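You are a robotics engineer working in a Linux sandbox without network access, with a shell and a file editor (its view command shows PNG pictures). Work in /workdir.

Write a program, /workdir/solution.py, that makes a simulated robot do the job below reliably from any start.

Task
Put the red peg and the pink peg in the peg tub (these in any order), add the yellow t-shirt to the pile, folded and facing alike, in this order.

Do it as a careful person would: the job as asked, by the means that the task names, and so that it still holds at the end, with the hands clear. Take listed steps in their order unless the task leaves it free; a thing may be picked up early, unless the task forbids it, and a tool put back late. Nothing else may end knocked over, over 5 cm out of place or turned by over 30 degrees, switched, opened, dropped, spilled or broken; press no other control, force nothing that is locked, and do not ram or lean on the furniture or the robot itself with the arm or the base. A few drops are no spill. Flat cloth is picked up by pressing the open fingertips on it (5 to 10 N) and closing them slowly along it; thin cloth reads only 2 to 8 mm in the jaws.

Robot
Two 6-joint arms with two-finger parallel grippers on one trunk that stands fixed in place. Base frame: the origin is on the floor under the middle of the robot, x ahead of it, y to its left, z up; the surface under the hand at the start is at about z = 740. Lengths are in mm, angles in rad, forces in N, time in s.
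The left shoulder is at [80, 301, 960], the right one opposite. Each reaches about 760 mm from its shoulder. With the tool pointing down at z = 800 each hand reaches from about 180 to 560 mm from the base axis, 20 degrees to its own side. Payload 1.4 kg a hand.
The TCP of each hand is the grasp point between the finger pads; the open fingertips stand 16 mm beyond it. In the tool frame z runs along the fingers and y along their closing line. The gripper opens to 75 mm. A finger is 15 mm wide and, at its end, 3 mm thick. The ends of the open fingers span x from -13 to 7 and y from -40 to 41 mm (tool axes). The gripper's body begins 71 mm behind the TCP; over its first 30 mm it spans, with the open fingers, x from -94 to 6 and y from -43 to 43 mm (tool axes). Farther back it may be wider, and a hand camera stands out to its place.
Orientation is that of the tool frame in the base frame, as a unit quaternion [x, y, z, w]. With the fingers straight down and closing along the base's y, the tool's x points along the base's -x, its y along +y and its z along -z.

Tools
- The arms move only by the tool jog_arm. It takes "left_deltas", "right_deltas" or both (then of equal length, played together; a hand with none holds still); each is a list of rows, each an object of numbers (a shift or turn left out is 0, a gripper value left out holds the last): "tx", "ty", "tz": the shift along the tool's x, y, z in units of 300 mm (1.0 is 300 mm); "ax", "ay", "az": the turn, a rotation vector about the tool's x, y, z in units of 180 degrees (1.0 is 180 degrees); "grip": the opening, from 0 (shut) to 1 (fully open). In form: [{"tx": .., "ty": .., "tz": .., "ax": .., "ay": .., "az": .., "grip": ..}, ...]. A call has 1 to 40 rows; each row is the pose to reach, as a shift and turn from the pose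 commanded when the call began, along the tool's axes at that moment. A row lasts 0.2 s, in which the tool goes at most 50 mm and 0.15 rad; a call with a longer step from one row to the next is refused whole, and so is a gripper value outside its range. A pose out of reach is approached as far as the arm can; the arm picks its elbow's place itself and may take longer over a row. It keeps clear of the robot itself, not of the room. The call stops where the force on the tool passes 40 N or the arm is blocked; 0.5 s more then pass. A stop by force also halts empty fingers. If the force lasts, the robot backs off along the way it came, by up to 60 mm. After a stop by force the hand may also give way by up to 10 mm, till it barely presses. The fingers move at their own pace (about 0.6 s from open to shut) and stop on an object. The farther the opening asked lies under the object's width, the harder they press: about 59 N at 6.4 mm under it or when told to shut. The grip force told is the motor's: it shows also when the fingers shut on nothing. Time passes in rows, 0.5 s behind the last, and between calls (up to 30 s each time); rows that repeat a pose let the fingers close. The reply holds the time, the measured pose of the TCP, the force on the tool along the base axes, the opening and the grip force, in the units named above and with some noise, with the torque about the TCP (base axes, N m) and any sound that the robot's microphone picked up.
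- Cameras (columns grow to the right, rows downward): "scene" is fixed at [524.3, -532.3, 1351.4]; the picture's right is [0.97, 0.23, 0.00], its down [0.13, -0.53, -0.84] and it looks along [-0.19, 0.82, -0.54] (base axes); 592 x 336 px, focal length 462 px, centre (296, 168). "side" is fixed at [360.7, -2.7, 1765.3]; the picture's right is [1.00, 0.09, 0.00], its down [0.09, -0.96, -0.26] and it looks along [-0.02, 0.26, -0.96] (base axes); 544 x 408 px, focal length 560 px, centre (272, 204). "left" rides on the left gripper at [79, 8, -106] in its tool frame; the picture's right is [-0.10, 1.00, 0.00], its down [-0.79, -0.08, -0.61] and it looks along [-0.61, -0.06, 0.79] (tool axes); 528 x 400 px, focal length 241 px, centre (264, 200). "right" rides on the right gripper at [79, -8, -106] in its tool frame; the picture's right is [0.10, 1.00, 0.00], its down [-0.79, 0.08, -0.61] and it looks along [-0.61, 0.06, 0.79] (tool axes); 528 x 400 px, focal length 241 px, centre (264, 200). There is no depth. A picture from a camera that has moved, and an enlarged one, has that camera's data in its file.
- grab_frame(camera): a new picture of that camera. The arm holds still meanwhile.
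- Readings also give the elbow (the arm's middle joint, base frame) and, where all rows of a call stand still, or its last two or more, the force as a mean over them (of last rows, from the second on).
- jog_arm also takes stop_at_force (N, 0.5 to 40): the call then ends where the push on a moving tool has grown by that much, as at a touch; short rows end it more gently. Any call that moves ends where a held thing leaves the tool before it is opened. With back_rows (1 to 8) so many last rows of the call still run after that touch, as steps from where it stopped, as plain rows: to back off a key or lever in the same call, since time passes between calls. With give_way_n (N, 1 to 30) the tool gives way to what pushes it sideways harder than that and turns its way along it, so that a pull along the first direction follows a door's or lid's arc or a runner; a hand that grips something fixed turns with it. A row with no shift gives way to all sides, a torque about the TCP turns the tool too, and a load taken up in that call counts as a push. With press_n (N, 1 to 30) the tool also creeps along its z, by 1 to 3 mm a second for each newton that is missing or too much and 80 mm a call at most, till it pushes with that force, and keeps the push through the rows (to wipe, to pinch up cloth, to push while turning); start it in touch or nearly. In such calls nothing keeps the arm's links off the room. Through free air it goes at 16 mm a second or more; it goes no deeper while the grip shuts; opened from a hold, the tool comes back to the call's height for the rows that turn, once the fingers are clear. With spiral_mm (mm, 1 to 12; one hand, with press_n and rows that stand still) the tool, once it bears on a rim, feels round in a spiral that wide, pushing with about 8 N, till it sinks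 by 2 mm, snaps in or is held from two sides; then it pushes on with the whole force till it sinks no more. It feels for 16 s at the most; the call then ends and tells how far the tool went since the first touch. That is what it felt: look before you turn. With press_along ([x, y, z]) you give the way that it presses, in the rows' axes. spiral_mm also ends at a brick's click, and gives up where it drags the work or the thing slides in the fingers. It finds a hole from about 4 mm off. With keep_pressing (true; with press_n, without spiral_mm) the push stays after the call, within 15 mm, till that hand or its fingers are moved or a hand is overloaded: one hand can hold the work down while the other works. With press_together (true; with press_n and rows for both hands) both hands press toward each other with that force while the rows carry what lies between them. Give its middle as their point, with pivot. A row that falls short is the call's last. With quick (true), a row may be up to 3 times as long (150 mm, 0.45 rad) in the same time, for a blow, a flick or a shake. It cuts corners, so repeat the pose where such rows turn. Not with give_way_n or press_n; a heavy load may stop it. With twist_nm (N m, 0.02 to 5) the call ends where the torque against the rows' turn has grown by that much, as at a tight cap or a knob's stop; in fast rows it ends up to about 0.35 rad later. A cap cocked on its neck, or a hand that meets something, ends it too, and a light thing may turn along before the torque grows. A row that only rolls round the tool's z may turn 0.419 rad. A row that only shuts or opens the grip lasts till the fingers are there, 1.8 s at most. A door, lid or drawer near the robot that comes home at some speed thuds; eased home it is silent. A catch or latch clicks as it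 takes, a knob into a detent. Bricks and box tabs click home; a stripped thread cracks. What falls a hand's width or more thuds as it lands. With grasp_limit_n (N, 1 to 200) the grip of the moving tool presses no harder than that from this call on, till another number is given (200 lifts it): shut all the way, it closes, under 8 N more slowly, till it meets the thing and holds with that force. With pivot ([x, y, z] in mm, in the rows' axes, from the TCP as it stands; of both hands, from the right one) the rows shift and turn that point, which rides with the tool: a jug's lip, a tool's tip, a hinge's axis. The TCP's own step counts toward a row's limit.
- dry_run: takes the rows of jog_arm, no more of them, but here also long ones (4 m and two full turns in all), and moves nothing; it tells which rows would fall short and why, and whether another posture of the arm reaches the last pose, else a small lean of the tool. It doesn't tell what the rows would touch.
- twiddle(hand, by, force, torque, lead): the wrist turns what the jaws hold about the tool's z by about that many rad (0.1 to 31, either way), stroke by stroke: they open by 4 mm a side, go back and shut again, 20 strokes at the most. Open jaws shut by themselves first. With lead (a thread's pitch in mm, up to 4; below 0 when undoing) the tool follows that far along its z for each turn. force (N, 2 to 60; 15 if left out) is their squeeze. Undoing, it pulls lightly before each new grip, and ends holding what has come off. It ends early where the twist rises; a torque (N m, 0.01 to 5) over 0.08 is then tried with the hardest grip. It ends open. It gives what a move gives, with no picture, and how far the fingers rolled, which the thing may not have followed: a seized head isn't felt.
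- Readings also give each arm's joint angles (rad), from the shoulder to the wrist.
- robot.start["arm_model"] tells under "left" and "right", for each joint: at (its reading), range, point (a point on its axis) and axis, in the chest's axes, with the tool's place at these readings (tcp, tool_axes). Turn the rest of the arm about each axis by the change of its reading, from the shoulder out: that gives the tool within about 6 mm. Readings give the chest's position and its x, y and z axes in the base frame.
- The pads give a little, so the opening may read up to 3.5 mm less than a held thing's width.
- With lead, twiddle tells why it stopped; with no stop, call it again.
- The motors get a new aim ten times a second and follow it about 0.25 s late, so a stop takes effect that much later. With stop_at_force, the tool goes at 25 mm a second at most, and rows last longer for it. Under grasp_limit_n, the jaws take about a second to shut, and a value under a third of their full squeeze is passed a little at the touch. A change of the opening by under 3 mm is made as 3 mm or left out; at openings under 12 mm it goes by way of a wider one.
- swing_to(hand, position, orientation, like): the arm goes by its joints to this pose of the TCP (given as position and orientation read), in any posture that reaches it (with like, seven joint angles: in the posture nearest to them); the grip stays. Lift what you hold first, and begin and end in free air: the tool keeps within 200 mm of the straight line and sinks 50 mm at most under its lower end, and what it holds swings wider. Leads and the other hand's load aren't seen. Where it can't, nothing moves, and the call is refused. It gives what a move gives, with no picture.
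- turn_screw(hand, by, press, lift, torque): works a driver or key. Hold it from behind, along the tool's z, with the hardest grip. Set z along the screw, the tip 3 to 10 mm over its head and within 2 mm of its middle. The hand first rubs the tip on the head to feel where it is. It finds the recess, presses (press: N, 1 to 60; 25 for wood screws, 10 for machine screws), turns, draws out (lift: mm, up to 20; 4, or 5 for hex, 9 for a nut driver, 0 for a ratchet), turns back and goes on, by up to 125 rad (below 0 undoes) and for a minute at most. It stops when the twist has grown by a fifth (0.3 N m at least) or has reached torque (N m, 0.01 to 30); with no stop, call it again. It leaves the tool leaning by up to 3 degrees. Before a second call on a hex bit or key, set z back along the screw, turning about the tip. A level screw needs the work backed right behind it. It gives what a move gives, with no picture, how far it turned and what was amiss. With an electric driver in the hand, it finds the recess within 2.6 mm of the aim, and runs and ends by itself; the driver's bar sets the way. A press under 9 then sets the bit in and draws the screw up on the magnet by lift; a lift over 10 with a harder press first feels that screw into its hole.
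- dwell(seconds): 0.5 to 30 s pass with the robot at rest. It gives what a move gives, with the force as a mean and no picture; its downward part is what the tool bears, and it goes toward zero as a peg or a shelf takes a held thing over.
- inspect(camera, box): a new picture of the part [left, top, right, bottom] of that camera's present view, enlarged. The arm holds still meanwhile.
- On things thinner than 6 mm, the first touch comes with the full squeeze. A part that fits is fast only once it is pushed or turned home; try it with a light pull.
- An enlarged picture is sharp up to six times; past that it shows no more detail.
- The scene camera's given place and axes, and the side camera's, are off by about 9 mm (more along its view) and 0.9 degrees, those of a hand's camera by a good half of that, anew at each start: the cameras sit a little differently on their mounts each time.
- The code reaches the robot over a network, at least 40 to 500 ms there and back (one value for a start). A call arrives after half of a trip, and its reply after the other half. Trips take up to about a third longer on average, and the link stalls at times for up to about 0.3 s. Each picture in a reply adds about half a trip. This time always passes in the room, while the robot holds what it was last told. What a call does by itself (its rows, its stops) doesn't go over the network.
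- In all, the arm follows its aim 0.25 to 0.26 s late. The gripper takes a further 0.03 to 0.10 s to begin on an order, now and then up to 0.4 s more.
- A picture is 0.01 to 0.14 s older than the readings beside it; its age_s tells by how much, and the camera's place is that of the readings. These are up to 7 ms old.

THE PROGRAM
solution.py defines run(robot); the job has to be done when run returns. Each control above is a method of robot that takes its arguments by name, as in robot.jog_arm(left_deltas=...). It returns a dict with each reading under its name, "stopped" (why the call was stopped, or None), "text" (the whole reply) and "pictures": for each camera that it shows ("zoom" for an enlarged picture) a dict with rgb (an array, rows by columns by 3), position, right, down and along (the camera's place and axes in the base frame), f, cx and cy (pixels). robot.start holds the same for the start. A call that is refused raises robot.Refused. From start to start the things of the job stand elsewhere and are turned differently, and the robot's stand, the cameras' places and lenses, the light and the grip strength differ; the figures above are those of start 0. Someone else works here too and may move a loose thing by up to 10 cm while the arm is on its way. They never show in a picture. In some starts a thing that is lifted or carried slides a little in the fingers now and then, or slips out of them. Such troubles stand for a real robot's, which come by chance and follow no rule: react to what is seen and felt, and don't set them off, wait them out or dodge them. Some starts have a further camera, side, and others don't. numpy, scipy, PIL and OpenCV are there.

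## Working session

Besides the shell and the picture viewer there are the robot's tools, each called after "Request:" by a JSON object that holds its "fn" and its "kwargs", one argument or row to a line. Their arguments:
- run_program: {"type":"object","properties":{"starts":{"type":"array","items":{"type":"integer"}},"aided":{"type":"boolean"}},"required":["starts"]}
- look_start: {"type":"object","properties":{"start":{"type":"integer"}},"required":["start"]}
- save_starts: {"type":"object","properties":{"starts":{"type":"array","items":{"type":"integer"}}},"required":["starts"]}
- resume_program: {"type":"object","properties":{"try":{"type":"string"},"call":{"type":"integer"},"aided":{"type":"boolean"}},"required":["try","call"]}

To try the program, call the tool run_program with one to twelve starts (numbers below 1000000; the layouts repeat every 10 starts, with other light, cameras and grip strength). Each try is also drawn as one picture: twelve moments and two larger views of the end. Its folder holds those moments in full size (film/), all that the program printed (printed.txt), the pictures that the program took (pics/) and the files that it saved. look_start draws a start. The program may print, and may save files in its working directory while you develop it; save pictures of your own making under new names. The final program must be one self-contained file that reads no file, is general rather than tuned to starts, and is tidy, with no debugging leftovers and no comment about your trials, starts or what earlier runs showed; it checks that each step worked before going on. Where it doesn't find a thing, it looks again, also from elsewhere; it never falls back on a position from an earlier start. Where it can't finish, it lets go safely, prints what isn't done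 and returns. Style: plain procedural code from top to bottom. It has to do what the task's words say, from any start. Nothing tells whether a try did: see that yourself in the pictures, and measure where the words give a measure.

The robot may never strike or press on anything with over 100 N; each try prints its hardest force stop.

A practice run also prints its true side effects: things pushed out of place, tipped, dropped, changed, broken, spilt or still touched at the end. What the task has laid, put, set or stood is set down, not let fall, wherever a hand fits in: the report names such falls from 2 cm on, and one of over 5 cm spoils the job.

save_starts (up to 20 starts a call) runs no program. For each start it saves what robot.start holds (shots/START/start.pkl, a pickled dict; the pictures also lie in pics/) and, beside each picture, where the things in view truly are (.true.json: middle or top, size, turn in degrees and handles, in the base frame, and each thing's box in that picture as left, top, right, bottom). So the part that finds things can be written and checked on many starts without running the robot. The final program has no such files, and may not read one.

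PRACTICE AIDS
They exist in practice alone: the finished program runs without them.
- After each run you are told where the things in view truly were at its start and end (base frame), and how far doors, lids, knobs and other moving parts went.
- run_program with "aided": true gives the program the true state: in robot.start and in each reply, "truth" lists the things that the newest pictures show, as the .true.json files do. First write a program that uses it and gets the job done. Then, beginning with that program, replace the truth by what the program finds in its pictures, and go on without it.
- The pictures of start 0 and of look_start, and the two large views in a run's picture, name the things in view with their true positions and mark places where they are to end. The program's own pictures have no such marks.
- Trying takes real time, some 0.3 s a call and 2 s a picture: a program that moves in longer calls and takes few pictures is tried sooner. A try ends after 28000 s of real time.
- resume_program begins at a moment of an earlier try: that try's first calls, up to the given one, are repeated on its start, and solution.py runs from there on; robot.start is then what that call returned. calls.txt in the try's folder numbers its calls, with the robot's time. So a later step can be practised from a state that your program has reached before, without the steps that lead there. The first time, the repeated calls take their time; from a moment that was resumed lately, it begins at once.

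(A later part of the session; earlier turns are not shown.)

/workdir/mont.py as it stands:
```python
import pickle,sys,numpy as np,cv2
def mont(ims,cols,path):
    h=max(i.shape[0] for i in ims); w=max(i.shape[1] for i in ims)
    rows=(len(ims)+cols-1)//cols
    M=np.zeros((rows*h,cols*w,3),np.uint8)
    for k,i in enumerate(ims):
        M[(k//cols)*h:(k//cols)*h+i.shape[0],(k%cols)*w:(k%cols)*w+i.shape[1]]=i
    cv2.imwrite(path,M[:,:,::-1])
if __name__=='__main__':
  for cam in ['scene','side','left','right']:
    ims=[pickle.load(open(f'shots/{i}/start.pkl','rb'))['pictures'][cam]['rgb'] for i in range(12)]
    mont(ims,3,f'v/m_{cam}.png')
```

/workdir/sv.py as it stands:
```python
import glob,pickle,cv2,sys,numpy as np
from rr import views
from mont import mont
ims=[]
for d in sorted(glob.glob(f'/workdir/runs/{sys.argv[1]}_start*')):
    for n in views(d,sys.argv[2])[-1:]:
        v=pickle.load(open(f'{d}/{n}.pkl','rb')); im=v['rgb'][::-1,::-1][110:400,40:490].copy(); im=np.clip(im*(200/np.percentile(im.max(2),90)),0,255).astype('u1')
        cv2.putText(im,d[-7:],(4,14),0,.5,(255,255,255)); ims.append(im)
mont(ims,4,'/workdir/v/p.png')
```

Request:
{"fn": "run_program", "kwargs": {
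  "starts": [40,41,42,43,44,45,46,47,48,49],
  "aided": true
}}

```text
start 40: the program ran to its end; ended at 396 s after 192 calls; force stops 0; side effects: none; picture: runs/027_start40/film.png
truly, at the start (base frame, mm): red peg middle [286.0, 262.0, 748.0], turned -32.0 degrees; peg tub middle [622.0, 402.0, 757.0], turned -75.0 degrees; pink peg middle [454.0, 266.0, 748.0], turned -16.0 degrees; yellow t-shirt middle [491.0, 50.0, 742.0], its own corners (two of the hem, then the upper outer ends) [[259.0, -117.0, 742.0], [260.0, 216.0, 742.0], [606.0, 302.0, 743.0], [606.0, -203.0, 743.0]], the middle of its top edge [694.0, 50.0, 742.0], 100% lying open; folded blue t-shirt middle [376.0, 452.0, 771.0], turned -88.0 degrees; folded white t-shirt middle [374.0, 456.0, 750.0], turned -91.0 degrees; side panel middle [285.0, -345.0, 768.0], turned -90.0 degrees; side panel middle [337.0, -345.0, 768.0], turned -90.0 degrees; green roof middle [425.0, -341.0, 750.0], turned -90.0 degrees
truly, at the end (base frame, mm): red peg middle [639.0, 405.0, 752.0], turned 107.0 degrees; peg tub middle [622.0, 402.0, 757.0], turned -75.0 degrees; pink peg middle [621.0, 403.0, 752.0], turned 101.0 degrees; yellow t-shirt middle [372.0, 453.0, 795.0], its own corners (two of the hem, then the upper outer ends) [[471.0, 484.0, 783.0], [478.0, 423.0, 788.0], [406.0, 502.0, 803.0], [389.0, 535.0, 800.0]], the middle of its top edge [483.0, 477.0, 786.0], 27% lying open; side panel middle [285.0, -345.0, 768.0], turned -90.0 degrees; side panel middle [337.0, -345.0, 768.0], turned -90.0 degrees; folded blue t-shirt middle [378.0, 446.0, 771.0], turned -85.0 degrees; folded white t-shirt middle [378.0, 449.0, 750.0], turned -86.0 degrees; long bench middle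 [295.0, -500.0, 749.0], turned -90.0 degrees; green roof middle [425.0, -341.0, 750.0], turned -90.0 degrees; long bench middle [295.0, -615.0, 749.0], turned -90.0 degrees; floor board middle [548.0, -445.0, 779.0], turned -90.0 degrees; driver seat middle [295.0, -710.0, 757.0], turned -90.0 degrees; windscreen frame middle [295.0, -765.0, 768.0], turned -90.0 degrees

start 41: the program ran to its end; ended at 370 s after 189 calls; force stops 0; side effects: none; picture: runs/027_start41/film.png
truly, at the start (base frame, mm): red peg middle [249.0, 363.0, 748.0], turned 19.0 degrees; peg tub middle [612.0, 552.0, 757.0], turned 76.0 degrees; pink peg middle [387.0, 326.0, 748.0], turned 36.0 degrees; yellow t-shirt middle [441.0, 100.0, 742.0], its own corners (two of the hem, then the upper outer ends) [[209.0, -67.0, 742.0], [210.0, 266.0, 742.0], [556.0, 352.0, 743.0], [556.0, -153.0, 743.0]], the middle of its top edge [644.0, 100.0, 742.0], 100% lying open; folded blue t-shirt middle [378.0, 548.0, 771.0], turned -101.0 degrees; folded white t-shirt middle [376.0, 548.0, 750.0], turned -104.0 degrees; side panel middle [287.0, -295.0, 768.0], turned -90.0 degrees; side panel middle [235.0, -295.0, 768.0], turned -90.0 degrees; green roof middle [375.0, -291.0, 750.0], turned -90.0 degrees
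truly, at the end (base frame, mm): red peg middle [628.0, 548.0, 752.0], turned 85.0 degrees; peg tub middle [617.0, 553.0, 757.0], turned 77.0 degrees; pink peg middle [608.0, 551.0, 752.0], turned 77.0 degrees; yellow t-shirt middle [361.0, 539.0, 794.0], its own corners (two of the hem, then the upper outer ends) [[471.0, 581.0, 784.0], [430.0, 460.0, 794.0], [400.0, 594.0, 805.0], [399.0, 617.0, 797.0]], the middle of its top edge [474.0, 548.0, 786.0], 28% lying open; side panel middle [287.0, -295.0, 768.0], turned -90.0 degrees; side panel middle [235.0, -295.0, 768.0], turned -90.0 degrees; long bench middle [245.0, -450.0, 749.0], turned -90.0 degrees; green roof middle [375.0, -291.0, 750.0], turned -90.0 degrees; folded blue t-shirt middle [367.0, 542.0, 771.0], turned -93.0 degrees; folded white t-shirt middle [367.0, 539.0, 750.0], turned -93.0 degrees; long bench middle [245.0, -565.0, 749.0], turned -90.0 degrees; floor board middle [498.0, -395.0, 779.0], turned -90.0 degrees; driver seat middle [245.0, -660.0, 757.0], turned -90.0 degrees; leaflet middle [643.0, -560.0, 873.0], turned -90.0 degrees

start 42: the program ran to its end; ended at 377 s after 191 calls; force stops 0; side effects: none; picture: runs/027_start42/film.png
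truly, at the start (base frame, mm): red peg middle [305.0, 283.0, 748.0], turned 0.0 degrees; peg tub middle [717.0, 515.0, 757.0], turned -89.0 degrees; pink peg middle [313.0, 244.0, 748.0], turned -3.0 degrees; yellow t-shirt middle [491.0, 50.0, 742.0], its own corners (two of the hem, then the upper outer ends) [[259.0, -117.0, 742.0], [260.0, 216.0, 742.0], [606.0, 302.0, 743.0], [606.0, -203.0, 743.0]], the middle of its top edge [694.0, 50.0, 742.0], 100% lying open; folded blue t-shirt middle [401.0, 462.0, 771.0], turned -86.0 degrees; folded white t-shirt middle [402.0, 468.0, 750.0], turned -89.0 degrees; side panel middle [285.0, -345.0, 768.0], turned -90.0 degrees; side panel middle [337.0, -345.0, 768.0], turned -90.0 degrees; green roof middle [425.0, -341.0, 750.0], turned -90.0 degrees
truly, at the end (base frame, mm): red peg middle [718.0, 518.0, 752.0], turned 108.0 degrees; peg tub middle [704.0, 512.0, 757.0], turned -85.0 degrees; pink peg middle [698.0, 512.0, 752.0], turned 105.0 degrees; yellow t-shirt middle [398.0, 465.0, 795.0], its own corners (two of the hem, then the upper outer ends) [[500.0, 495.0, 787.0], [506.0, 449.0, 796.0], [425.0, 522.0, 804.0], [414.0, 538.0, 793.0]], the middle of its top edge [505.0, 489.0, 792.0], 25% lying open; side panel middle [285.0, -345.0, 768.0], turned -90.0 degrees; side panel middle [337.0, -345.0, 768.0], turned -90.0 degrees; folded blue t-shirt middle [400.0, 455.0, 771.0], turned -82.0 degrees; folded white t-shirt middle [400.0, 459.0, 750.0], turned -84.0 degrees; long bench middle [295.0, -500.0, 749.0], turned -90.0 degrees; green roof middle [425.0, -341.0, 750.0], turned -90.0 degrees; long bench middle [295.0, -615.0, 749.0], turned -90.0 degrees; floor board middle [548.0, -445.0, 779.0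], turned -90.0 degrees; driver seat middle [295.0, -710.0, 757.0], turned -90.0 degrees

start 43: the program ran to its end; ended at 386 s after 191 calls; force stops 0; side effects: none; picture: runs/027_start43/film.png
truly, at the start (base frame, mm): red peg middle [311.0, 307.0, 748.0], turned 2.0 degrees; peg tub middle [645.0, 447.0, 757.0], turned 120.0 degrees; pink peg middle [416.0, 334.0, 748.0], turned -7.0 degrees; yellow t-shirt middle [491.0, 100.0, 742.0], its own corners (two of the hem, then the upper outer ends) [[259.0, -67.0, 742.0], [260.0, 266.0, 742.0], [606.0, 352.0, 743.0], [606.0, -153.0, 743.0]], the middle of its top edge [694.0, 100.0, 742.0], 100% lying open; folded blue t-shirt middle [384.0, 492.0, 771.0], turned -82.0 degrees; folded white t-shirt middle [384.0, 500.0, 750.0], turned -84.0 degrees; side panel middle [285.0, -295.0, 768.0], turned -90.0 degrees; side panel middle [337.0, -295.0, 768.0], turned -90.0 degrees; green roof middle [425.0, -291.0, 750.0], turned -90.0 degrees
truly, at the end (base frame, mm): red peg middle [667.0, 459.0, 752.0], turned 120.0 degrees; peg tub middle [646.0, 447.0, 757.0], turned 120.0 degrees; pink peg middle [641.0, 446.0, 752.0], turned 121.0 degrees; yellow t-shirt middle [372.0, 494.0, 794.0], its own corners (two of the hem, then the upper outer ends) [[470.0, 523.0, 783.0], [484.0, 468.0, 798.0], [406.0, 551.0, 797.0], [370.0, 572.0, 793.0]], the middle of its top edge [476.0, 533.0, 794.0], 26% lying open; side panel middle [285.0, -295.0, 768.0], turned -90.0 degrees; side panel middle [337.0, -295.0, 768.0], turned -90.0 degrees; long bench middle [295.0, -450.0, 749.0], turned -90.0 degrees; folded blue t-shirt middle [381.0, 487.0, 771.0], turned -78.0 degrees; folded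 white t-shirt middle [382.0, 492.0, 750.0], turned -80.0 degrees; green roof middle [425.0, -291.0, 750.0], turned -90.0 degrees; long bench middle [295.0, -565.0, 749.0], turned -90.0 degrees; floor board middle [547.0, -399.0, 779.0], turned -90.0 degrees; driver seat middle [295.0, -660.0, 757.0], turned -90.0 degrees; windscreen frame middle [295.0, -715.0, 768.0], turned -90.0 degrees

start 44: the program ran to its end; ended at 394 s after 180 calls; force stops 0; side effects: none; picture: runs/027_start44/film.png
truly, at the start (base frame, mm): red peg middle [295.0, 330.0, 748.0], turned 8.0 degrees; peg tub middle [663.0, 443.0, 757.0], turned 142.0 degrees; pink peg middle [411.0, 286.0, 748.0], turned -7.0 degrees; yellow t-shirt middle [491.0, 100.0, 742.0], its own corners (two of the hem, then the upper outer ends) [[259.0, -67.0, 742.0], [260.0, 266.0, 742.0], [606.0, 352.0, 743.0], [606.0, -153.0, 743.0]], the middle of its top edge [694.0, 100.0, 742.0], 100% lying open; folded blue t-shirt middle [403.0, 480.0, 771.0], turned -81.0 degrees; folded white t-shirt middle [403.0, 489.0, 750.0], turned -84.0 degrees; side panel middle [285.0, -295.0, 768.0], turned -90.0 degrees; side panel middle [337.0, -295.0, 768.0], turned -90.0 degrees; green roof middle [425.0, -291.0, 750.0], turned -90.0 degrees
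truly, at the end (base frame, mm): red peg middle [674.0, 461.0, 752.0], turned -38.0 degrees; peg tub middle [666.0, 446.0, 757.0], turned 141.0 degrees; pink peg middle [658.0, 448.0, 752.0], turned -34.0 degrees; yellow t-shirt middle [408.0, 489.0, 796.0], its own corners (two of the hem, then the upper outer ends) [[499.0, 520.0, 783.0], [494.0, 457.0, 792.0], [446.0, 540.0, 800.0], [420.0, 555.0, 792.0]], the middle of its top edge [515.0, 522.0, 784.0], 25% lying open; side panel middle [285.0, -295.0, 768.0], turned -90.0 degrees; side panel middle [337.0, -295.0, 768.0], turned -90.0 degrees; long bench middle [295.0, -450.0, 749.0], turned -90.0 degrees; folded blue t-shirt middle [417.0, 476.0, 771.0], turned -82.0 degrees; folded white t-shirt middle [419.0, 474.0, 750.0], turned -84.0 degrees; green roof middle [425.0, -291.0, 750.0], turned -90.0 degrees; long bench middle [295.0, -565.0, 749.0], turned -90.0 degrees; driver seat middle [295.0, -660.0, 757.0], turned -90.0 degrees; floor board middle [548.0, -395.0, 779.0], turned -90.0 degrees; windscreen frame middle [295.0, -715.0, 768.0], turned -90.0 degrees

start 45: the program ran to its end; ended at 375 s after 188 calls; force stops 0; side effects: none; picture: runs/027_start45/film.png
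truly, at the start (base frame, mm): red peg middle [303.0, 308.0, 748.0], turned 7.0 degrees; peg tub middle [664.0, 557.0, 757.0], turned -90.0 degrees; pink peg middle [409.0, 339.0, 748.0], turned 17.0 degrees; yellow t-shirt middle [491.0, 100.0, 742.0], its own corners (two of the hem, then the upper outer ends) [[259.0, -67.0, 742.0], [260.0, 266.0, 742.0], [606.0, 352.0, 743.0], [606.0, -153.0, 743.0]], the middle of its top edge [694.0, 100.0, 742.0], 100% lying open; folded blue t-shirt middle [373.0, 487.0, 771.0], turned -89.0 degrees; folded white t-shirt middle [371.0, 490.0, 750.0], turned -91.0 degrees; side panel middle [285.0, -295.0, 768.0], turned -90.0 degrees; side panel middle [337.0, -295.0, 768.0], turned -90.0 degrees; green roof middle [425.0, -291.0, 750.0], turned -90.0 degrees
truly, at the end (base frame, mm): red peg middle [675.0, 562.0, 752.0], turned 95.0 degrees; peg tub middle [653.0, 553.0, 757.0], turned -88.0 degrees; pink peg middle [633.0, 553.0, 753.0], turned 108.0 degrees; yellow t-shirt middle [358.0, 487.0, 794.0], its own corners (two of the hem, then the upper outer ends) [[466.0, 538.0, 783.0], [445.0, 434.0, 792.0], [391.0, 533.0, 801.0], [365.0, 572.0, 800.0]], the middle of its top edge [467.0, 513.0, 790.0], 27% lying open; side panel middle [285.0, -295.0, 768.0], turned -90.0 degrees; side panel middle [337.0, -295.0, 768.0], turned -90.0 degrees; long bench middle [295.0, -450.0, 749.0], turned -90.0 degrees; folded blue t-shirt middle [372.0, 483.0, 771.0], turned -88.0 degrees; folded white t-shirt middle [374.0, 486.0, 750.0], turned -88.0 degrees; green roof middle [425.0, -291.0, 750.0], turned -90.0 degrees; long bench middle [295.0, -565.0, 749.0], turned -90.0 degrees; floor board middle [548.0, -395.0, 779.0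], turned -90.0 degrees; driver seat middle [295.0, -660.0, 757.0], turned -90.0 degrees; windscreen frame middle [295.0, -715.0, 768.0], turned -90.0 degrees

start 46: the program ran to its end; ended at 504 s after 208 calls; force stops 0; side effects: none; picture: runs/027_start46/film.png
truly, at the start (base frame, mm): red peg middle [276.0, 341.0, 748.0], turned -11.0 degrees; peg tub middle [609.0, 493.0, 757.0], turned -164.0 degrees; pink peg middle [375.0, 341.0, 748.0], turned 0.0 degrees; yellow t-shirt middle [441.0, 150.0, 742.0], its own corners (two of the hem, then the upper outer ends) [[210.0, -17.0, 742.0], [210.0, 316.0, 742.0], [556.0, 402.0, 743.0], [556.0, -103.0, 743.0]], the middle of its top edge [644.0, 150.0, 742.0], 100% lying open; folded blue t-shirt middle [351.0, 541.0, 771.0], turned -90.0 degrees; folded white t-shirt middle [349.0, 543.0, 750.0], turned -93.0 degrees; side panel middle [287.0, -245.0, 768.0], turned -90.0 degrees; side panel middle [235.0, -245.0, 768.0], turned -90.0 degrees; green roof middle [375.0, -241.0, 750.0], turned -90.0 degrees
truly, at the end (base frame, mm): red peg middle [609.0, 512.0, 752.0], turned 16.0 degrees; peg tub middle [617.0, 494.0, 757.0], turned -164.0 degrees; pink peg middle [614.0, 490.0, 753.0], turned 18.0 degrees; yellow t-shirt middle [359.0, 558.0, 795.0], its own corners (two of the hem, then the upper outer ends) [[461.0, 583.0, 783.0], [468.0, 528.0, 789.0], [394.0, 609.0, 799.0], [369.0, 630.0, 806.0]], the middle of its top edge [469.0, 575.0, 789.0], 26% lying open; long bench middle [245.0, -400.0, 749.0], turned -90.0 degrees; side panel middle [287.0, -245.0, 768.0], turned -90.0 degrees; side panel middle [235.0, -245.0, 768.0], turned -90.0 degrees; long bench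 middle [245.0, -515.0, 749.0], turned -90.0 degrees; green roof middle [375.0, -241.0, 750.0], turned -90.0 degrees; folded blue t-shirt middle [363.0, 535.0, 771.0], turned -87.0 degrees; folded white t-shirt middle [365.0, 535.0, 750.0], turned -88.0 degrees; floor board middle [497.0, -346.0, 779.0], turned -89.0 degrees; driver seat middle [245.0, -610.0, 757.0], turned -90.0 degrees; windscreen frame middle [245.0, -665.0, 768.0], turned -90.0 degrees; leaflet middle [643.0, -510.0, 873.0], turned -90.0 degrees

start 47: the program ran to its end; ended at 360 s after 183 calls; force stops 0; side effects: none; picture: runs/027_start47/film.png
truly, at the start (base frame, mm): red peg middle [326.0, 288.0, 748.0], turned -3.0 degrees; peg tub middle [620.0, 589.0, 757.0], turned 71.0 degrees; pink peg middle [446.0, 307.0, 748.0], turned 21.0 degrees; yellow t-shirt middle [491.0, 100.0, 742.0], its own corners (two of the hem, then the upper outer ends) [[260.0, -67.0, 742.0], [260.0, 266.0, 742.0], [606.0, 352.0, 743.0], [606.0, -152.0, 743.0]], the middle of its top edge [694.0, 100.0, 742.0], 100% lying open; folded blue t-shirt middle [385.0, 492.0, 771.0], turned -81.0 degrees; folded white t-shirt middle [385.0, 501.0, 750.0], turned -83.0 degrees; side panel middle [285.0, -295.0, 768.0], turned -90.0 degrees; side panel middle [337.0, -295.0, 768.0], turned -90.0 degrees; green roof middle [425.0, -291.0, 750.0], turned -90.0 degrees
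truly, at the end (base frame, mm): red peg middle [633.0, 584.0, 752.0], turned 70.0 degrees; peg tub middle [618.0, 588.0, 757.0], turned 72.0 degrees; pink peg middle [606.0, 591.0, 753.0], turned 67.0 degrees; yellow t-shirt middle [375.0, 486.0, 794.0], its own corners (two of the hem, then the upper outer ends) [[459.0, 514.0, 783.0], [472.0, 489.0, 792.0], [404.0, 539.0, 800.0], [379.0, 567.0, 794.0]], the middle of its top edge [484.0, 519.0, 784.0], 27% lying open; side panel middle [285.0, -295.0, 768.0], turned -90.0 degrees; side panel middle [337.0, -295.0, 768.0], turned -90.0 degrees; long bench middle [295.0, -450.0, 749.0], turned -90.0 degrees; folded blue t-shirt middle [390.0, 487.0, 771.0], turned -80.0 degrees; green roof middle [425.0, -291.0, 750.0], turned -90.0 degrees; folded white t-shirt middle [389.0, 494.0, 750.0], turned -80.0 degrees; long bench middle [295.0, -565.0, 749.0], turned -90.0 degrees; floor board middle [548.0, -395.0, 779.0], turned -90.0 degrees; driver seat middle [295.0, -660.0, 757.0], turned -90.0 degrees; windscreen frame middle [295.0, -715.0, 768.0], turned -90.0 degrees

start 48: the program ran to its end; ended at 375 s after 188 calls; force stops 0; side effects: none; picture: runs/027_start48/film.png
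truly, at the start (base frame, mm): red peg middle [283.0, 376.0, 748.0], turned -16.0 degrees; peg tub middle [704.0, 443.0, 757.0], turned -6.0 degrees; pink peg middle [418.0, 365.0, 748.0], turned 5.0 degrees; yellow t-shirt middle [491.0, 150.0, 742.0], its own corners (two of the hem, then the upper outer ends) [[260.0, -17.0, 742.0], [260.0, 316.0, 742.0], [606.0, 402.0, 743.0], [606.0, -103.0, 743.0]], the middle of its top edge [694.0, 150.0, 742.0], 100% lying open; folded blue t-shirt middle [397.0, 542.0, 771.0], turned -76.0 degrees; folded white t-shirt middle [396.0, 551.0, 750.0], turned -78.0 degrees; side panel middle [285.0, -245.0, 768.0], turned -90.0 degrees; side panel middle [337.0, -245.0, 768.0], turned -90.0 degrees; green roof middle [425.0, -241.0, 750.0], turned -90.0 degrees
truly, at the end (base frame, mm): red peg middle [718.0, 454.0, 752.0], turned -41.0 degrees; peg tub middle [715.0, 447.0, 757.0], turned -8.0 degrees; pink peg middle [701.0, 437.0, 752.0], turned -34.0 degrees; yellow t-shirt middle [387.0, 542.0, 794.0], its own corners (two of the hem, then the upper outer ends) [[474.0, 587.0, 783.0], [494.0, 542.0, 796.0], [410.0, 597.0, 805.0], [382.0, 617.0, 793.0]], the middle of its top edge [488.0, 598.0, 788.0], 27% lying open; long bench middle [295.0, -400.0, 749.0], turned -90.0 degrees; side panel middle [285.0, -245.0, 768.0], turned -90.0 degrees; side panel middle [337.0, -245.0, 768.0], turned -90.0 degrees; long bench middle [295.0, -515.0, 749.0], turned -90.0 degrees; green roof middle [425.0, -241.0, 750.0], turned -90.0 degrees; folded blue t-shirt middle [407.0, 537.0, 771.0], turned -74.0 degrees; folded white t-shirt middle [406.0, 539.0, 750.0], turned -76.0 degrees; driver seat middle [295.0, -610.0, 757.0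], turned -90.0 degrees; floor board middle [548.0, -346.0, 779.0], turned -90.0 degrees; windscreen frame middle [295.0, -665.0, 768.0], turned -90.0 degrees

start 49: the program ran to its end; ended at 414 s after 187 calls; force stops 0; side effects: none; picture: runs/027_start49/film.png
truly, at the start (base frame, mm): red peg middle [277.0, 243.0, 748.0], turned -9.0 degrees; peg tub middle [656.0, 547.0, 757.0], turned 112.0 degrees; pink peg middle [338.0, 290.0, 748.0], turned 0.0 degrees; yellow t-shirt middle [491.0, 50.0, 742.0], its own corners (two of the hem, then the upper outer ends) [[259.0, -117.0, 742.0], [260.0, 216.0, 742.0], [606.0, 302.0, 743.0], [606.0, -203.0, 743.0]], the middle of its top edge [694.0, 50.0, 742.0], 100% lying open; folded blue t-shirt middle [391.0, 433.0, 771.0], turned -82.0 degrees; folded white t-shirt middle [391.0, 441.0, 750.0], turned -85.0 degrees; side panel middle [285.0, -345.0, 768.0], turned -90.0 degrees; side panel middle [337.0, -345.0, 768.0], turned -90.0 degrees; green roof middle [425.0, -341.0, 750.0], turned -90.0 degrees
truly, at the end (base frame, mm): red peg middle [668.0, 559.0, 752.0], turned 117.0 degrees; peg tub middle [649.0, 545.0, 757.0], turned 114.0 degrees; pink peg middle [642.0, 544.0, 752.0], turned 113.0 degrees; yellow t-shirt middle [387.0, 428.0, 795.0], its own corners (two of the hem, then the upper outer ends) [[477.0, 461.0, 783.0], [478.0, 402.0, 793.0], [413.0, 484.0, 804.0], [402.0, 508.0, 792.0]], the middle of its top edge [497.0, 454.0, 783.0], 26% lying open; side panel middle [285.0, -345.0, 768.0], turned -90.0 degrees; side panel middle [337.0, -345.0, 768.0], turned -90.0 degrees; folded blue t-shirt middle [396.0, 427.0, 771.0], turned -81.0 degrees; folded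 white t-shirt middle [396.0, 433.0, 750.0], turned -82.0 degrees; long bench middle [295.0, -500.0, 749.0], turned -90.0 degrees; green roof middle [425.0, -341.0, 750.0], turned -90.0 degrees; long bench middle [295.0, -615.0, 749.0], turned -90.0 degrees; floor board middle [548.0, -445.0, 779.0], turned -90.0 degrees; driver seat middle [295.0, -710.0, 757.0], turned -90.0 degrees
```

```bash
cd /workdir && for d in runs/027_start*; do echo == $d; grep -E "^(holds \[|MISSED|aim again|bundle|home|moved|pile|placed|Done|Not done|Stopped|Traceback)" $d/log.txt | cut -c1-170; done; python3 rr.py 5 1.1 -170,170,-170,170,795 027 placed
```

```text
== runs/027_start40
MISSED ['left'] [0.0, 2.4]
aim again left 1
holds [2.0, 2.4]
holds [2.4, 2.8]
holds [3.2, 2.0]
bundle [311.7 111.8  -2.6] length 222.0 edge [92. 92. 90. 88. 86. 86. 84. 84. 82.] [234. 268.]
home [375. 448.   1. 219. 183.]
moved [416.6 239.7  -2.6] [419. 244.   0. 219. 183.]
pile [419. 244.   0. 219. 183.]
bundle [314.7 112.2  -2.3] length 221.0 edge [94. 92. 90. 90. 88. 86. 86. 86. 84.] [234. 268.]
holds [6.4, 3.6]
placed [ 8. -1. -4. -4.]
moved [375.  448.3   1.2 219.3 183.2] [376.8 452.2   0.5 230.9 195.1]
Done.
== runs/027_start41
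holds [2.0, 2.2]
holds [2.2, 3.1]
holds [3.3, 2.2]
bundle [308.   92.6  -0.5] length 224.0 edge [82. 82. 84. 82. 80. 78. 76. 74. 74.] [240. 269.]
home [373. 546. -12. 220. 185.]
moved [409.1 224.2  -0.5] [414.5 225.    0.  222.  183. ]
pile [414.5 225.    0.  222.  183. ]
bundle [309.9  93.1  -0.5] length 226.0 edge [82. 84. 84. 84. 80. 78. 76. 76. 74.] [239. 270.]
holds [7.0, 4.6]
placed [ 6. -2. -5. -5.]
moved [373.4 546.3 -11.6 219.9 185.3] [365.5 535.1  -3.1 232.8 201.8]
Done.
== runs/027_start42
MISSED ['left'] [0.8, 2.7]
aim again left 6
holds [4.2, 2.7]
holds [2.3, 3.0]
holds [3.0, 2.7]
bundle [318.6 117.9  -1.5] length 222.0 edge [98. 98. 96. 96. 96. 94. 92. 92. 92.] [232. 269.]
home [380. 460.   5. 220. 182.]
moved [420.9 247.8  -1.5] [430.5 248.5   0.  222.  182. ]
pile [430.5 248.5   0.  222.  182. ]
bundle [320.5 119.7  -1.1] length 222.0 edge [100. 100.  98.  98.  98.  98.  96.  94.  94.] [231. 267.]
holds [4.2, 3.4]
placed [31.  2.  3. -4.]
moved [379.6 460.4   4.6 220.1 182.1] [384.4 464.1   6.7 239.1 187.4]
Not done: the yellow t-shirt does not lie neatly on the pile
== runs/027_start43
holds [1.6, 2.6]
holds [2.2, 1.9]
holds [2.6, 2.9]
holds [3.2, 2.2]
bundle [321.1 126.1  -1.3] length 225.0 edge [100. 100. 100. 100. 102. 100. 100. 100.  98.] [233. 267.]
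home [366. 492.   8. 219. 183.]
moved [424.6 256.2  -1.3] [437.  258.5   0.  221.  182. ]
pile [437.  258.5   0.  221.  182. ]
bundle [321.1 127.   -1.4] length 224.0 edge [102. 102. 102. 102. 102. 102. 100. 100. 100.] [232. 266.]
holds [6.4, 5.4]
placed [ 4. -5.  2. -2.]
moved [365.5 491.8   8.3 219.4 183. ] [366.7 489.2  13.4 232.7 193. ]
Done.
== runs/027_start44
MISSED ['left'] [0.8, 1.8]
aim again left 5
holds [3.2, 1.8]
holds [2.4, 3.2]
holds [2.4, 2.4]
bundle [317.3 125.4  -1.6] length 224.0 edge [ 98. 100.  98.  96.  96.  94.  94.  92.  92.] [236. 276.]
home [395. 489.  11. 223. 184.]
moved [421.  255.   -1.6] [426. 259.   0. 221. 183.]
pile [426. 259.   0. 221. 183.]
bundle [318.3 126.4  -1.5] length 224.0 edge [100. 100.  98.  98.  96.  96.  94.  94.  94.] [236. 276.]
holds [4.8, 5.2]
placed [ 7. -6.  2.  3.]
moved [395.4 489.1  10.5 222.7 183.9] [406.2 495.7   9.6 229.3 193. ]
Done.
== runs/027_start45
MISSED ['left'] [0.0, 2.5]
aim again left 10
holds [3.1, 2.5]
holds [2.2, 3.1]
holds [3.1, 2.2]
bundle [316.1 122.   -2. ] length 226.0 edge [98. 98. 96. 96. 94. 94. 94. 92. 92.] [236. 265.]
home [358. 489.   1. 219. 184.]
moved [421.7 250.9  -2. ] [432.6 251.2   8.6 221.6 182.3]
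pile [432.6 251.2   8.6 221.6 182.3]
bundle [316.1 123.   -1.8] length 225.0 edge [100. 100.  98.  98.  96.  96.  94.  94.  94.] [234. 265.]
holds [5.0, 6.2]
placed [ -1. -11. -12.  -1.]
moved [357.7 489.    0.7 218.7 183.6] [354.5 485.1   4.7 227.9 198.5]
Done.
== runs/027_start46
holds [1.9, 2.6]
MISSED ['left'] [0.0, 2.6]
aim again left 4
holds [2.2, 2.6]
holds [3.3, 3.3]
holds [3.0, 2.2]
bundle [313.5 142.3  -1.6] length 225.0 edge [90. 96. 94. 92. 92. 90. 90. 90. 86.] [235. 262.]
home [344. 540.   0. 220. 184.]
moved [417.6 272.   -1.6] [428.5 269.2   8.5 221.2 182.3]
pile [428.5 269.2   8.5 221.2 182.3]
bundle [311.5 142.4  -1.4] length 226.0 edge [88. 96. 94. 92. 92. 92. 90. 90. 88.] [235. 263.]
holds [6.7, 3.0]
placed [10.  0. 11.  2.]
moved [344.5 540.5   0.  220.  184. ] [357.9 548.6   2.1 235.  200. ]
Done.
== runs/027_start47
holds [2.2, 2.0]
holds [2.5, 2.5]
holds [2.8, 2.2]
bundle [317.6 122.2  -1.5] length 225.0 edge [100.  98.  98.  98.  96.  96.  94.  94.  94.] [236. 267.]
home [376. 489.   8. 221. 185.]
moved [421.4 252.1  -1.5] [429.9 252.3   1.8 222.7 183.3]
pile [429.9 252.3   1.8 222.7 183.3]
bundle [319.6 123.1  -1.2] length 224.0 edge [100. 100.  98.  98.  98.  96.  96.  96.  96.] [234. 267.]
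holds [5.0, 5.0]
placed [-6. -8. -6. -9.]
moved [376.5 488.8   8.1 221.2 184.7] [377.  480.   14.8 227.1 179.6]
Done.
== runs/027_start48
holds [2.9, 2.4]
holds [2.4, 2.9]
holds [3.6, 2.9]
bundle [311.3 133.4  -0.2] length 226.0 edge [92. 92. 90. 90. 90. 90. 88. 88. 86.] [234. 266.]
home [394. 536.  14. 219. 183.]
moved [412.8 265.5  -0.2] [422.7 268.9   0.6 218.7 181.6]
pile [422.7 268.9   0.6 218.7 181.6]
bundle [312.2 135.   -0.1] length 227.0 edge [94. 94. 92. 92. 92. 92. 90. 90. 88.] [235. 264.]
holds [7.2, 4.8]
placed [ -8. -13.  -3.  -7.]
moved [393.8 535.7  13.9 218.9 183. ] [398.8 535.9  19.1 240.6 183.6]
Done.
== runs/027_start49
holds [2.4, 2.2]
holds [2.9, 2.9]
holds [4.0, 3.1]
bundle [315.4 115.3  -0.6] length 223.0 edge [78. 92. 92. 90. 90. 90. 88. 88. 86.] [236. 263.]
home [389. 431.   7. 219. 183.]
moved [416.2 246.7  -0.6] [420.  242.5   0.  221.  182. ]
pile [420.  242.5   0.  221.  182. ]
bundle [317.4 116.5  -0.5] length 223.0 edge [80. 94. 92. 90. 92. 90. 90. 90. 88.] [236. 263.]
MISSED ['right'] [5.7, 1.1]
aim again right 15
holds [5.7, 5.7]
placed [ 2. -7.  0. -6.]
moved [389.1 430.8   7.  219.  183.3] [392.7 424.7   9.3 228.  187.9]
Done.
10
```

View /workdir/v/p.png

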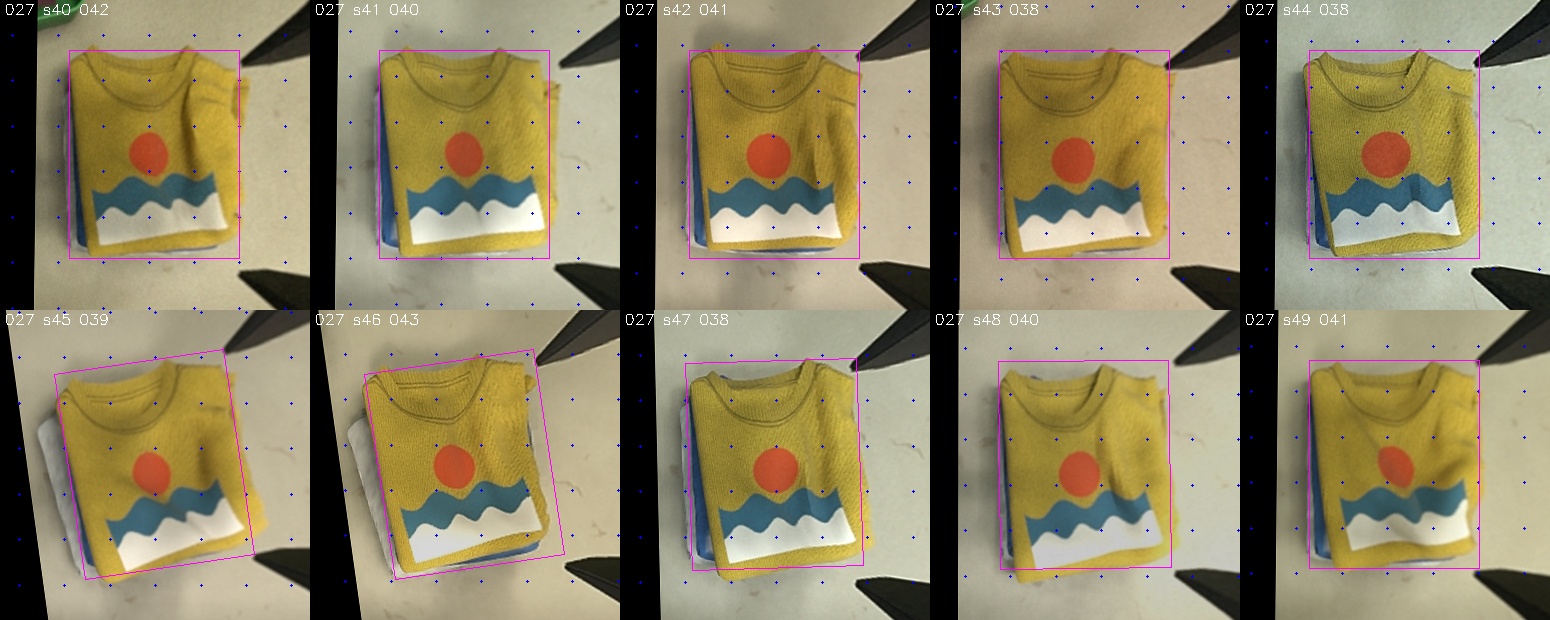

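```bash
cd /workdir && python3 rr.py 5 1.6 220,760,-200,260,745 027 strip && cp v/p.png v/p1.png && python3 sv.py 027 sideview && cp v/p.png v/p2.png; grep -E "^(flat|strip|sleeve|holds \{)" runs/027_start4[0-4]/log.txt | cut -c14-220
```

```text
10
t40/log.txt:flat [251.6  49.4  -1. ] [251.8  50.   -1.4] 1.0 1.0
t40/log.txt:holds {'right': array([ 331.33934288, -237.56109466]), 'left': array([  64.98089642, -145.33703281])}
t40/log.txt:sleeve [-130. -142. -164. -164. -162. -158. -150. -152. -152. -150. -106.]
t40/log.txt:flat [255.  15.   0.] [252.1   8.3   1.3] 0.9927536231884058 0.9999679887320336
t40/log.txt:holds {'left': array([334.78228818, 236.27134345]), 'right': array([ 59.82423487, 149.58371614])}
t40/log.txt:strip [84. 88. 90. 90. 90. 90. 90. 90. 90. 90. 90.]
t40/log.txt:holds {'left': array([19.76329459, 70.80662213]), 'right': array([  26.45836165, -123.31390342])} shift -3.0
t40/log.txt:holds {'right': array([ 33.27646152, -22.02000558]), 'left': array([180.57616811, -27.6894543 ])}
t41/log.txt:flat [201.2  99.6  -0.5] [202.2  99.6  -0.9] 1.0 1.0
t41/log.txt:holds {'right': array([ 331.13636635, -237.76718817]), 'left': array([ 108.4119994, -146.5475213])}
t41/log.txt:sleeve [-166. -174. -164. -170. -168. -162. -152. -154. -156. -156.  -82.]
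t41/log.txt:flat [255.  15.   0.] [239.6  -5.8   3.4] 0.9976580796252927 1.0
t41/log.txt:holds {'left': array([334.10340191, 237.34814202]), 'right': array([ 70.60313387, 148.67512167])}
t41/log.txt:strip [74. 82. 82. 84. 84. 84. 84. 86. 84. 84. 84.]
t41/log.txt:holds {'left': array([19.86536359, 62.35720655]), 'right': array([  26.04651575, -137.62078161])} shift 1.0
t41/log.txt:holds {'right': array([ 34.27631825, -25.09825811]), 'left': array([178.94460829, -29.55341165])}
t42/log.txt:flat [241.5  51.5   0.3] [242.7  53.3  -0.4] 1.0 1.0
t42/log.txt:holds {'right': array([ 330.65807213, -235.87144594]), 'left': array([  78.20801055, -142.76787021])}
t42/log.txt:sleeve [ -84. -158. -158. -164. -164. -162. -156. -158. -158. -158. -114.]
t42/log.txt:flat [255.  15.   0.] [252.2   8.1   1.4] 1.0 0.9995546648853262
t42/log.txt:holds {'left': array([332.74560451, 236.47226497]), 'right': array([ 60.61127742, 151.96154802])}
t42/log.txt:strip [84. 88. 90. 90. 92. 90. 92. 92. 90. 90. 88.]
t42/log.txt:holds {'left': array([17.81217095, 72.75693845]), 'right': array([  20.81192902, -123.24114457])} shift -2.0
t42/log.txt:holds {'right': array([ 34.06555052, -22.60996765]), 'left': array([177.59177651, -31.15072867])}
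t43/log.txt:flat [243.1 102.8   0. ] [244.2 104.3  -0.5] 1.0 1.0
t43/log.txt:holds {'right': array([ 333.2996113 , -236.43195097]), 'left': array([  68.22803617, -147.98039745])}
t43/log.txt:flat [244.2 104.3  -0.5] [266.4  44.6  -4.1] 0.9933333333333333 1.0
t43/log.txt:holds {'right': array([ 330.41657087, -234.55526224]), 'left': array([  50.95188214, -147.08633748])}
t43/log.txt:sleeve [  30. -150. -156. -158. -158. -158. -156. -156. -156. -152. -144.]
t43/log.txt:flat [255.  15.   0.] [263.1  16.8  -0.5] 1.0 1.0
t43/log.txt:holds {'left': array([332.77780362, 236.88772098]), 'right': array([ 50.81298693, 148.0405423 ])}
t43/log.txt:strip [ 90.  94.  98. 100.  98.  96.  96.  96.  96.  94.  92.]
t43/log.txt:holds {'left': array([17.82652925, 78.98914932]), 'right': array([  20.25737687, -126.36925803])} shift -4.0
t43/log.txt:holds {'right': array([ 30.40654091, -22.40326348]), 'left': array([176.02229475, -28.68904874])}
t44/log.txt:flat [259.6 105.7   1.4] [262.3 105.6   0.6] 0.9933333333333333 1.0
t44/log.txt:holds {'right': array([ 333.2296668 , -236.93902489]), 'left': array([  56.92334785, -141.35596566])}
t44/log.txt:sleeve [-132. -150. -160. -160. -158. -156. -156. -160. -156. -152. -102.]
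t44/log.txt:flat [255.  15.   0.] [255.7  15.9   1.2] 1.0 1.0
t44/log.txt:holds {'left': array([333.91352722, 235.0242076 ]), 'right': array([ 56.45546327, 149.66731774])}
t44/log.txt:strip [84. 88. 90. 90. 90. 90. 90. 90. 92. 92. 92.]
t44/log.txt:holds {'left': array([19.21788213, 72.68381898]), 'right': array([  19.51214005, -116.24156046])} shift -1.5
t44/log.txt:holds {'right': array([ 32.78611307, -23.53892424]), 'left': array([177.63370722, -30.53824117])}
```

View /workdir/v/p1.png

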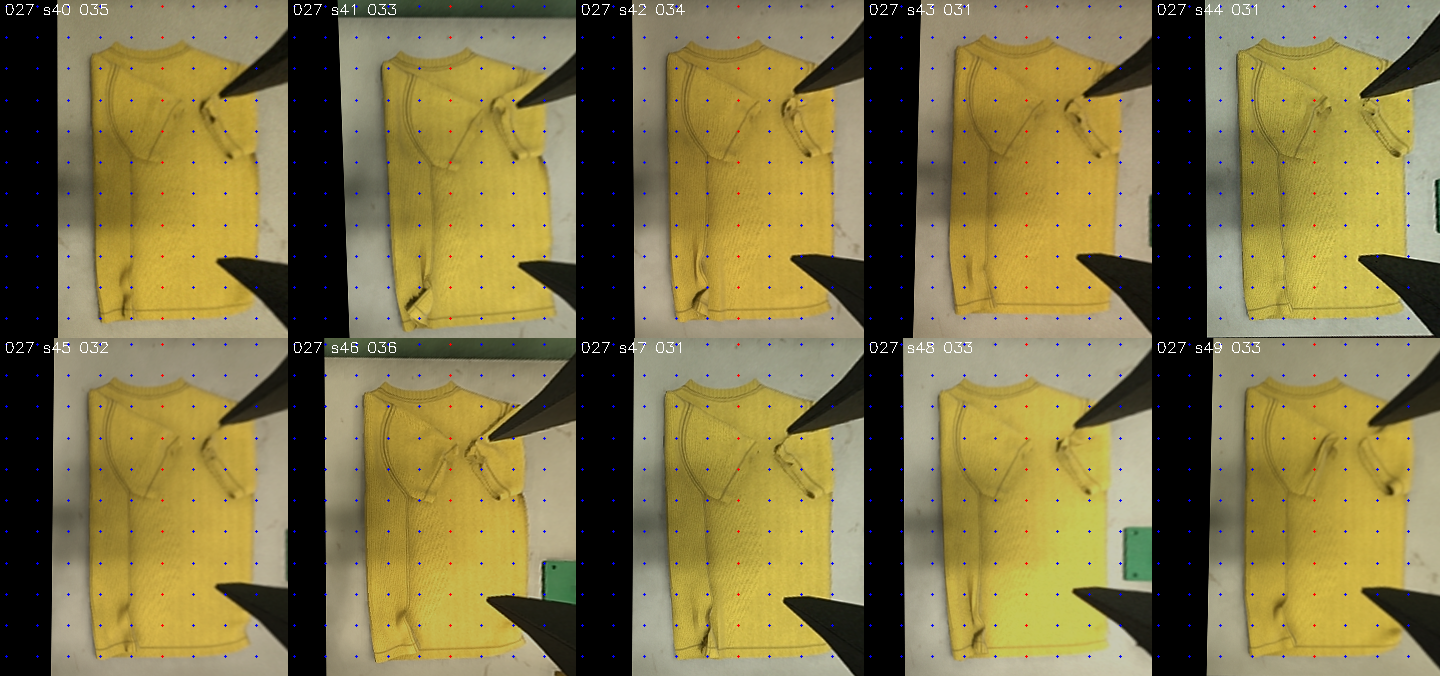

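View /workdir/v/p2.png

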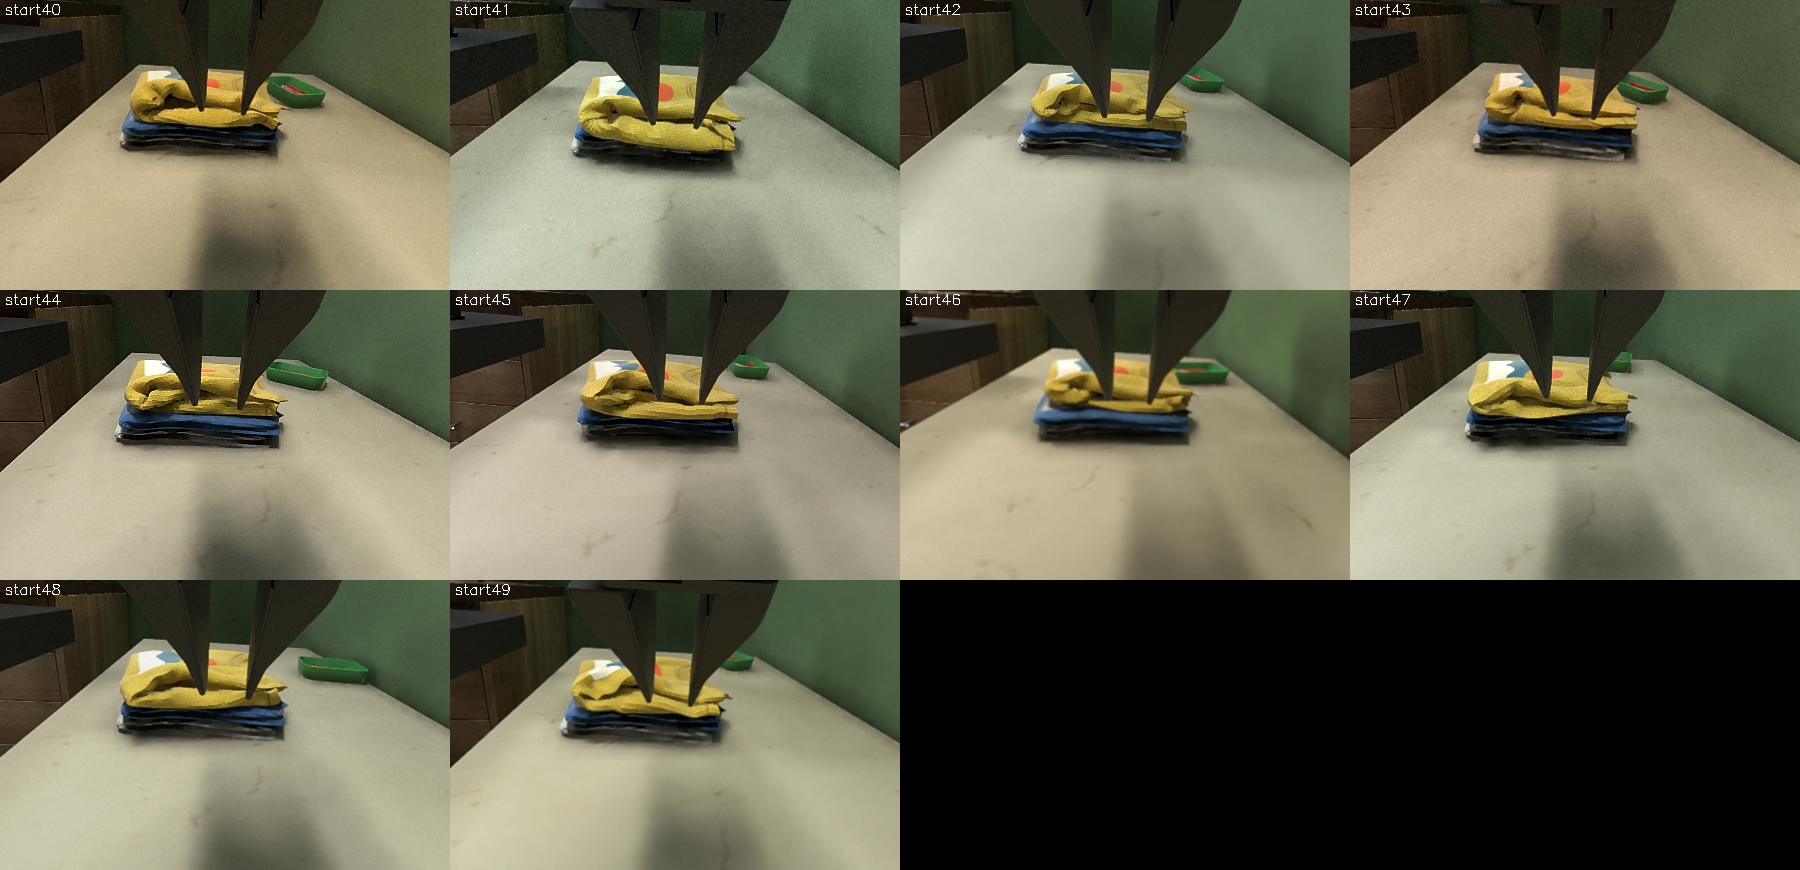

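```bash
cd /workdir && for d in runs/027_start4[0-3]; do tail -n 2 $d/log.txt | cut -c1-900; done; ls runs/027_start40 | head -30; cat runs/027_start40/printed.txt | head
```

```text
   truth [[471, 484, 783], [478, 423, 788], [406, 502, 803], [389, 535, 800]] [483.0, 477.0, 786.0] 832.0
{'name': 'yellow t-shirt', 'centre': [372.0, 453.0, 795.0], 'corners': [[293.0, 367.0, 801.0], [467.0, 358.0, 796.0], [469.0, 555.0, 794.0], [259.0, 515.0, 801.0]], 'top_z': 832.0, 'own_corners': [[471.0, 484.0, 783.0], [478.0, 423.0, 788.0], [406.0, 502.0, 803.0], [389.0, 535.0, 800.0]], 'lies_open': 0.27, 'neck': [483.0, 477.0, 786.0]}
   truth [[471, 581, 784], [430, 460, 794], [400, 594, 805], [399, 617, 797]] [474.0, 548.0, 786.0] 822.0
{'name': 'yellow t-shirt', 'centre': [361.0, 539.0, 794.0], 'corners': [[271.0, 453.0, 798.0], [446.0, 428.0, 774.0], [465.0, 632.0, 792.0], [256.0, 612.0, 800.0]], 'top_z': 822.0, 'own_corners': [[471.0, 581.0, 784.0], [430.0, 460.0, 794.0], [400.0, 594.0, 805.0], [399.0, 617.0, 797.0]], 'lies_open': 0.28, 'neck': [474.0, 548.0, 786.0]}
   truth [[500, 495, 787], [506, 449, 796], [425, 522, 804], [414, 538, 793]] [505.0, 489.0, 792.0] 831.0
{'name': 'yellow t-shirt', 'centre': [398.0, 465.0, 795.0], 'corners': [[324.0, 372.0, 799.0], [503.0, 390.0, 783.0], [490.0, 568.0, 799.0], [283.0, 518.0, 788.0]], 'top_z': 831.0, 'own_corners': [[500.0, 495.0, 787.0], [506.0, 449.0, 796.0], [425.0, 522.0, 804.0], [414.0, 538.0, 793.0]], 'lies_open': 0.25, 'neck': [505.0, 489.0, 792.0]}
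   truth [[470, 523, 783], [484, 468, 798], [406, 551, 797], [370, 572, 793]] [476.0, 533.0, 794.0] 826.0
{'name': 'yellow t-shirt', 'centre': [372.0, 494.0, 794.0], 'corners': [[307.0, 395.0, 804.0], [486.0, 412.0, 799.0], [457.0, 602.0, 791.0], [250.0, 541.0, 791.0]], 'top_z': 826.0, 'own_corners': [[470.0, 523.0, 783.0], [484.0, 468.0, 798.0], [406.0, 551.0, 797.0], [370.0, 572.0, 793.0]], 'lies_open': 0.26, 'neck': [476.0, 533.0, 794.0]}
calls.txt
film
film.png
log.txt
pics
printed.txt
solution.py
view001_scene.pkl
view002_right.pkl
view003_left.pkl
view004_side.pkl
view005_left.pkl
view006_left.pkl
view007_left.pkl
view008_left.pkl
view009_left.pkl
view010_right.pkl
view011_right.pkl
view012_right.pkl
view013_right.pkl
view014_right.pkl
view015_left.pkl
view016_left.pkl
view017_left.pkl
view018_scene.pkl
view019_left.pkl
view020_left.pkl
view021_left.pkl
view022_left.pkl
view023_left.pkl
```

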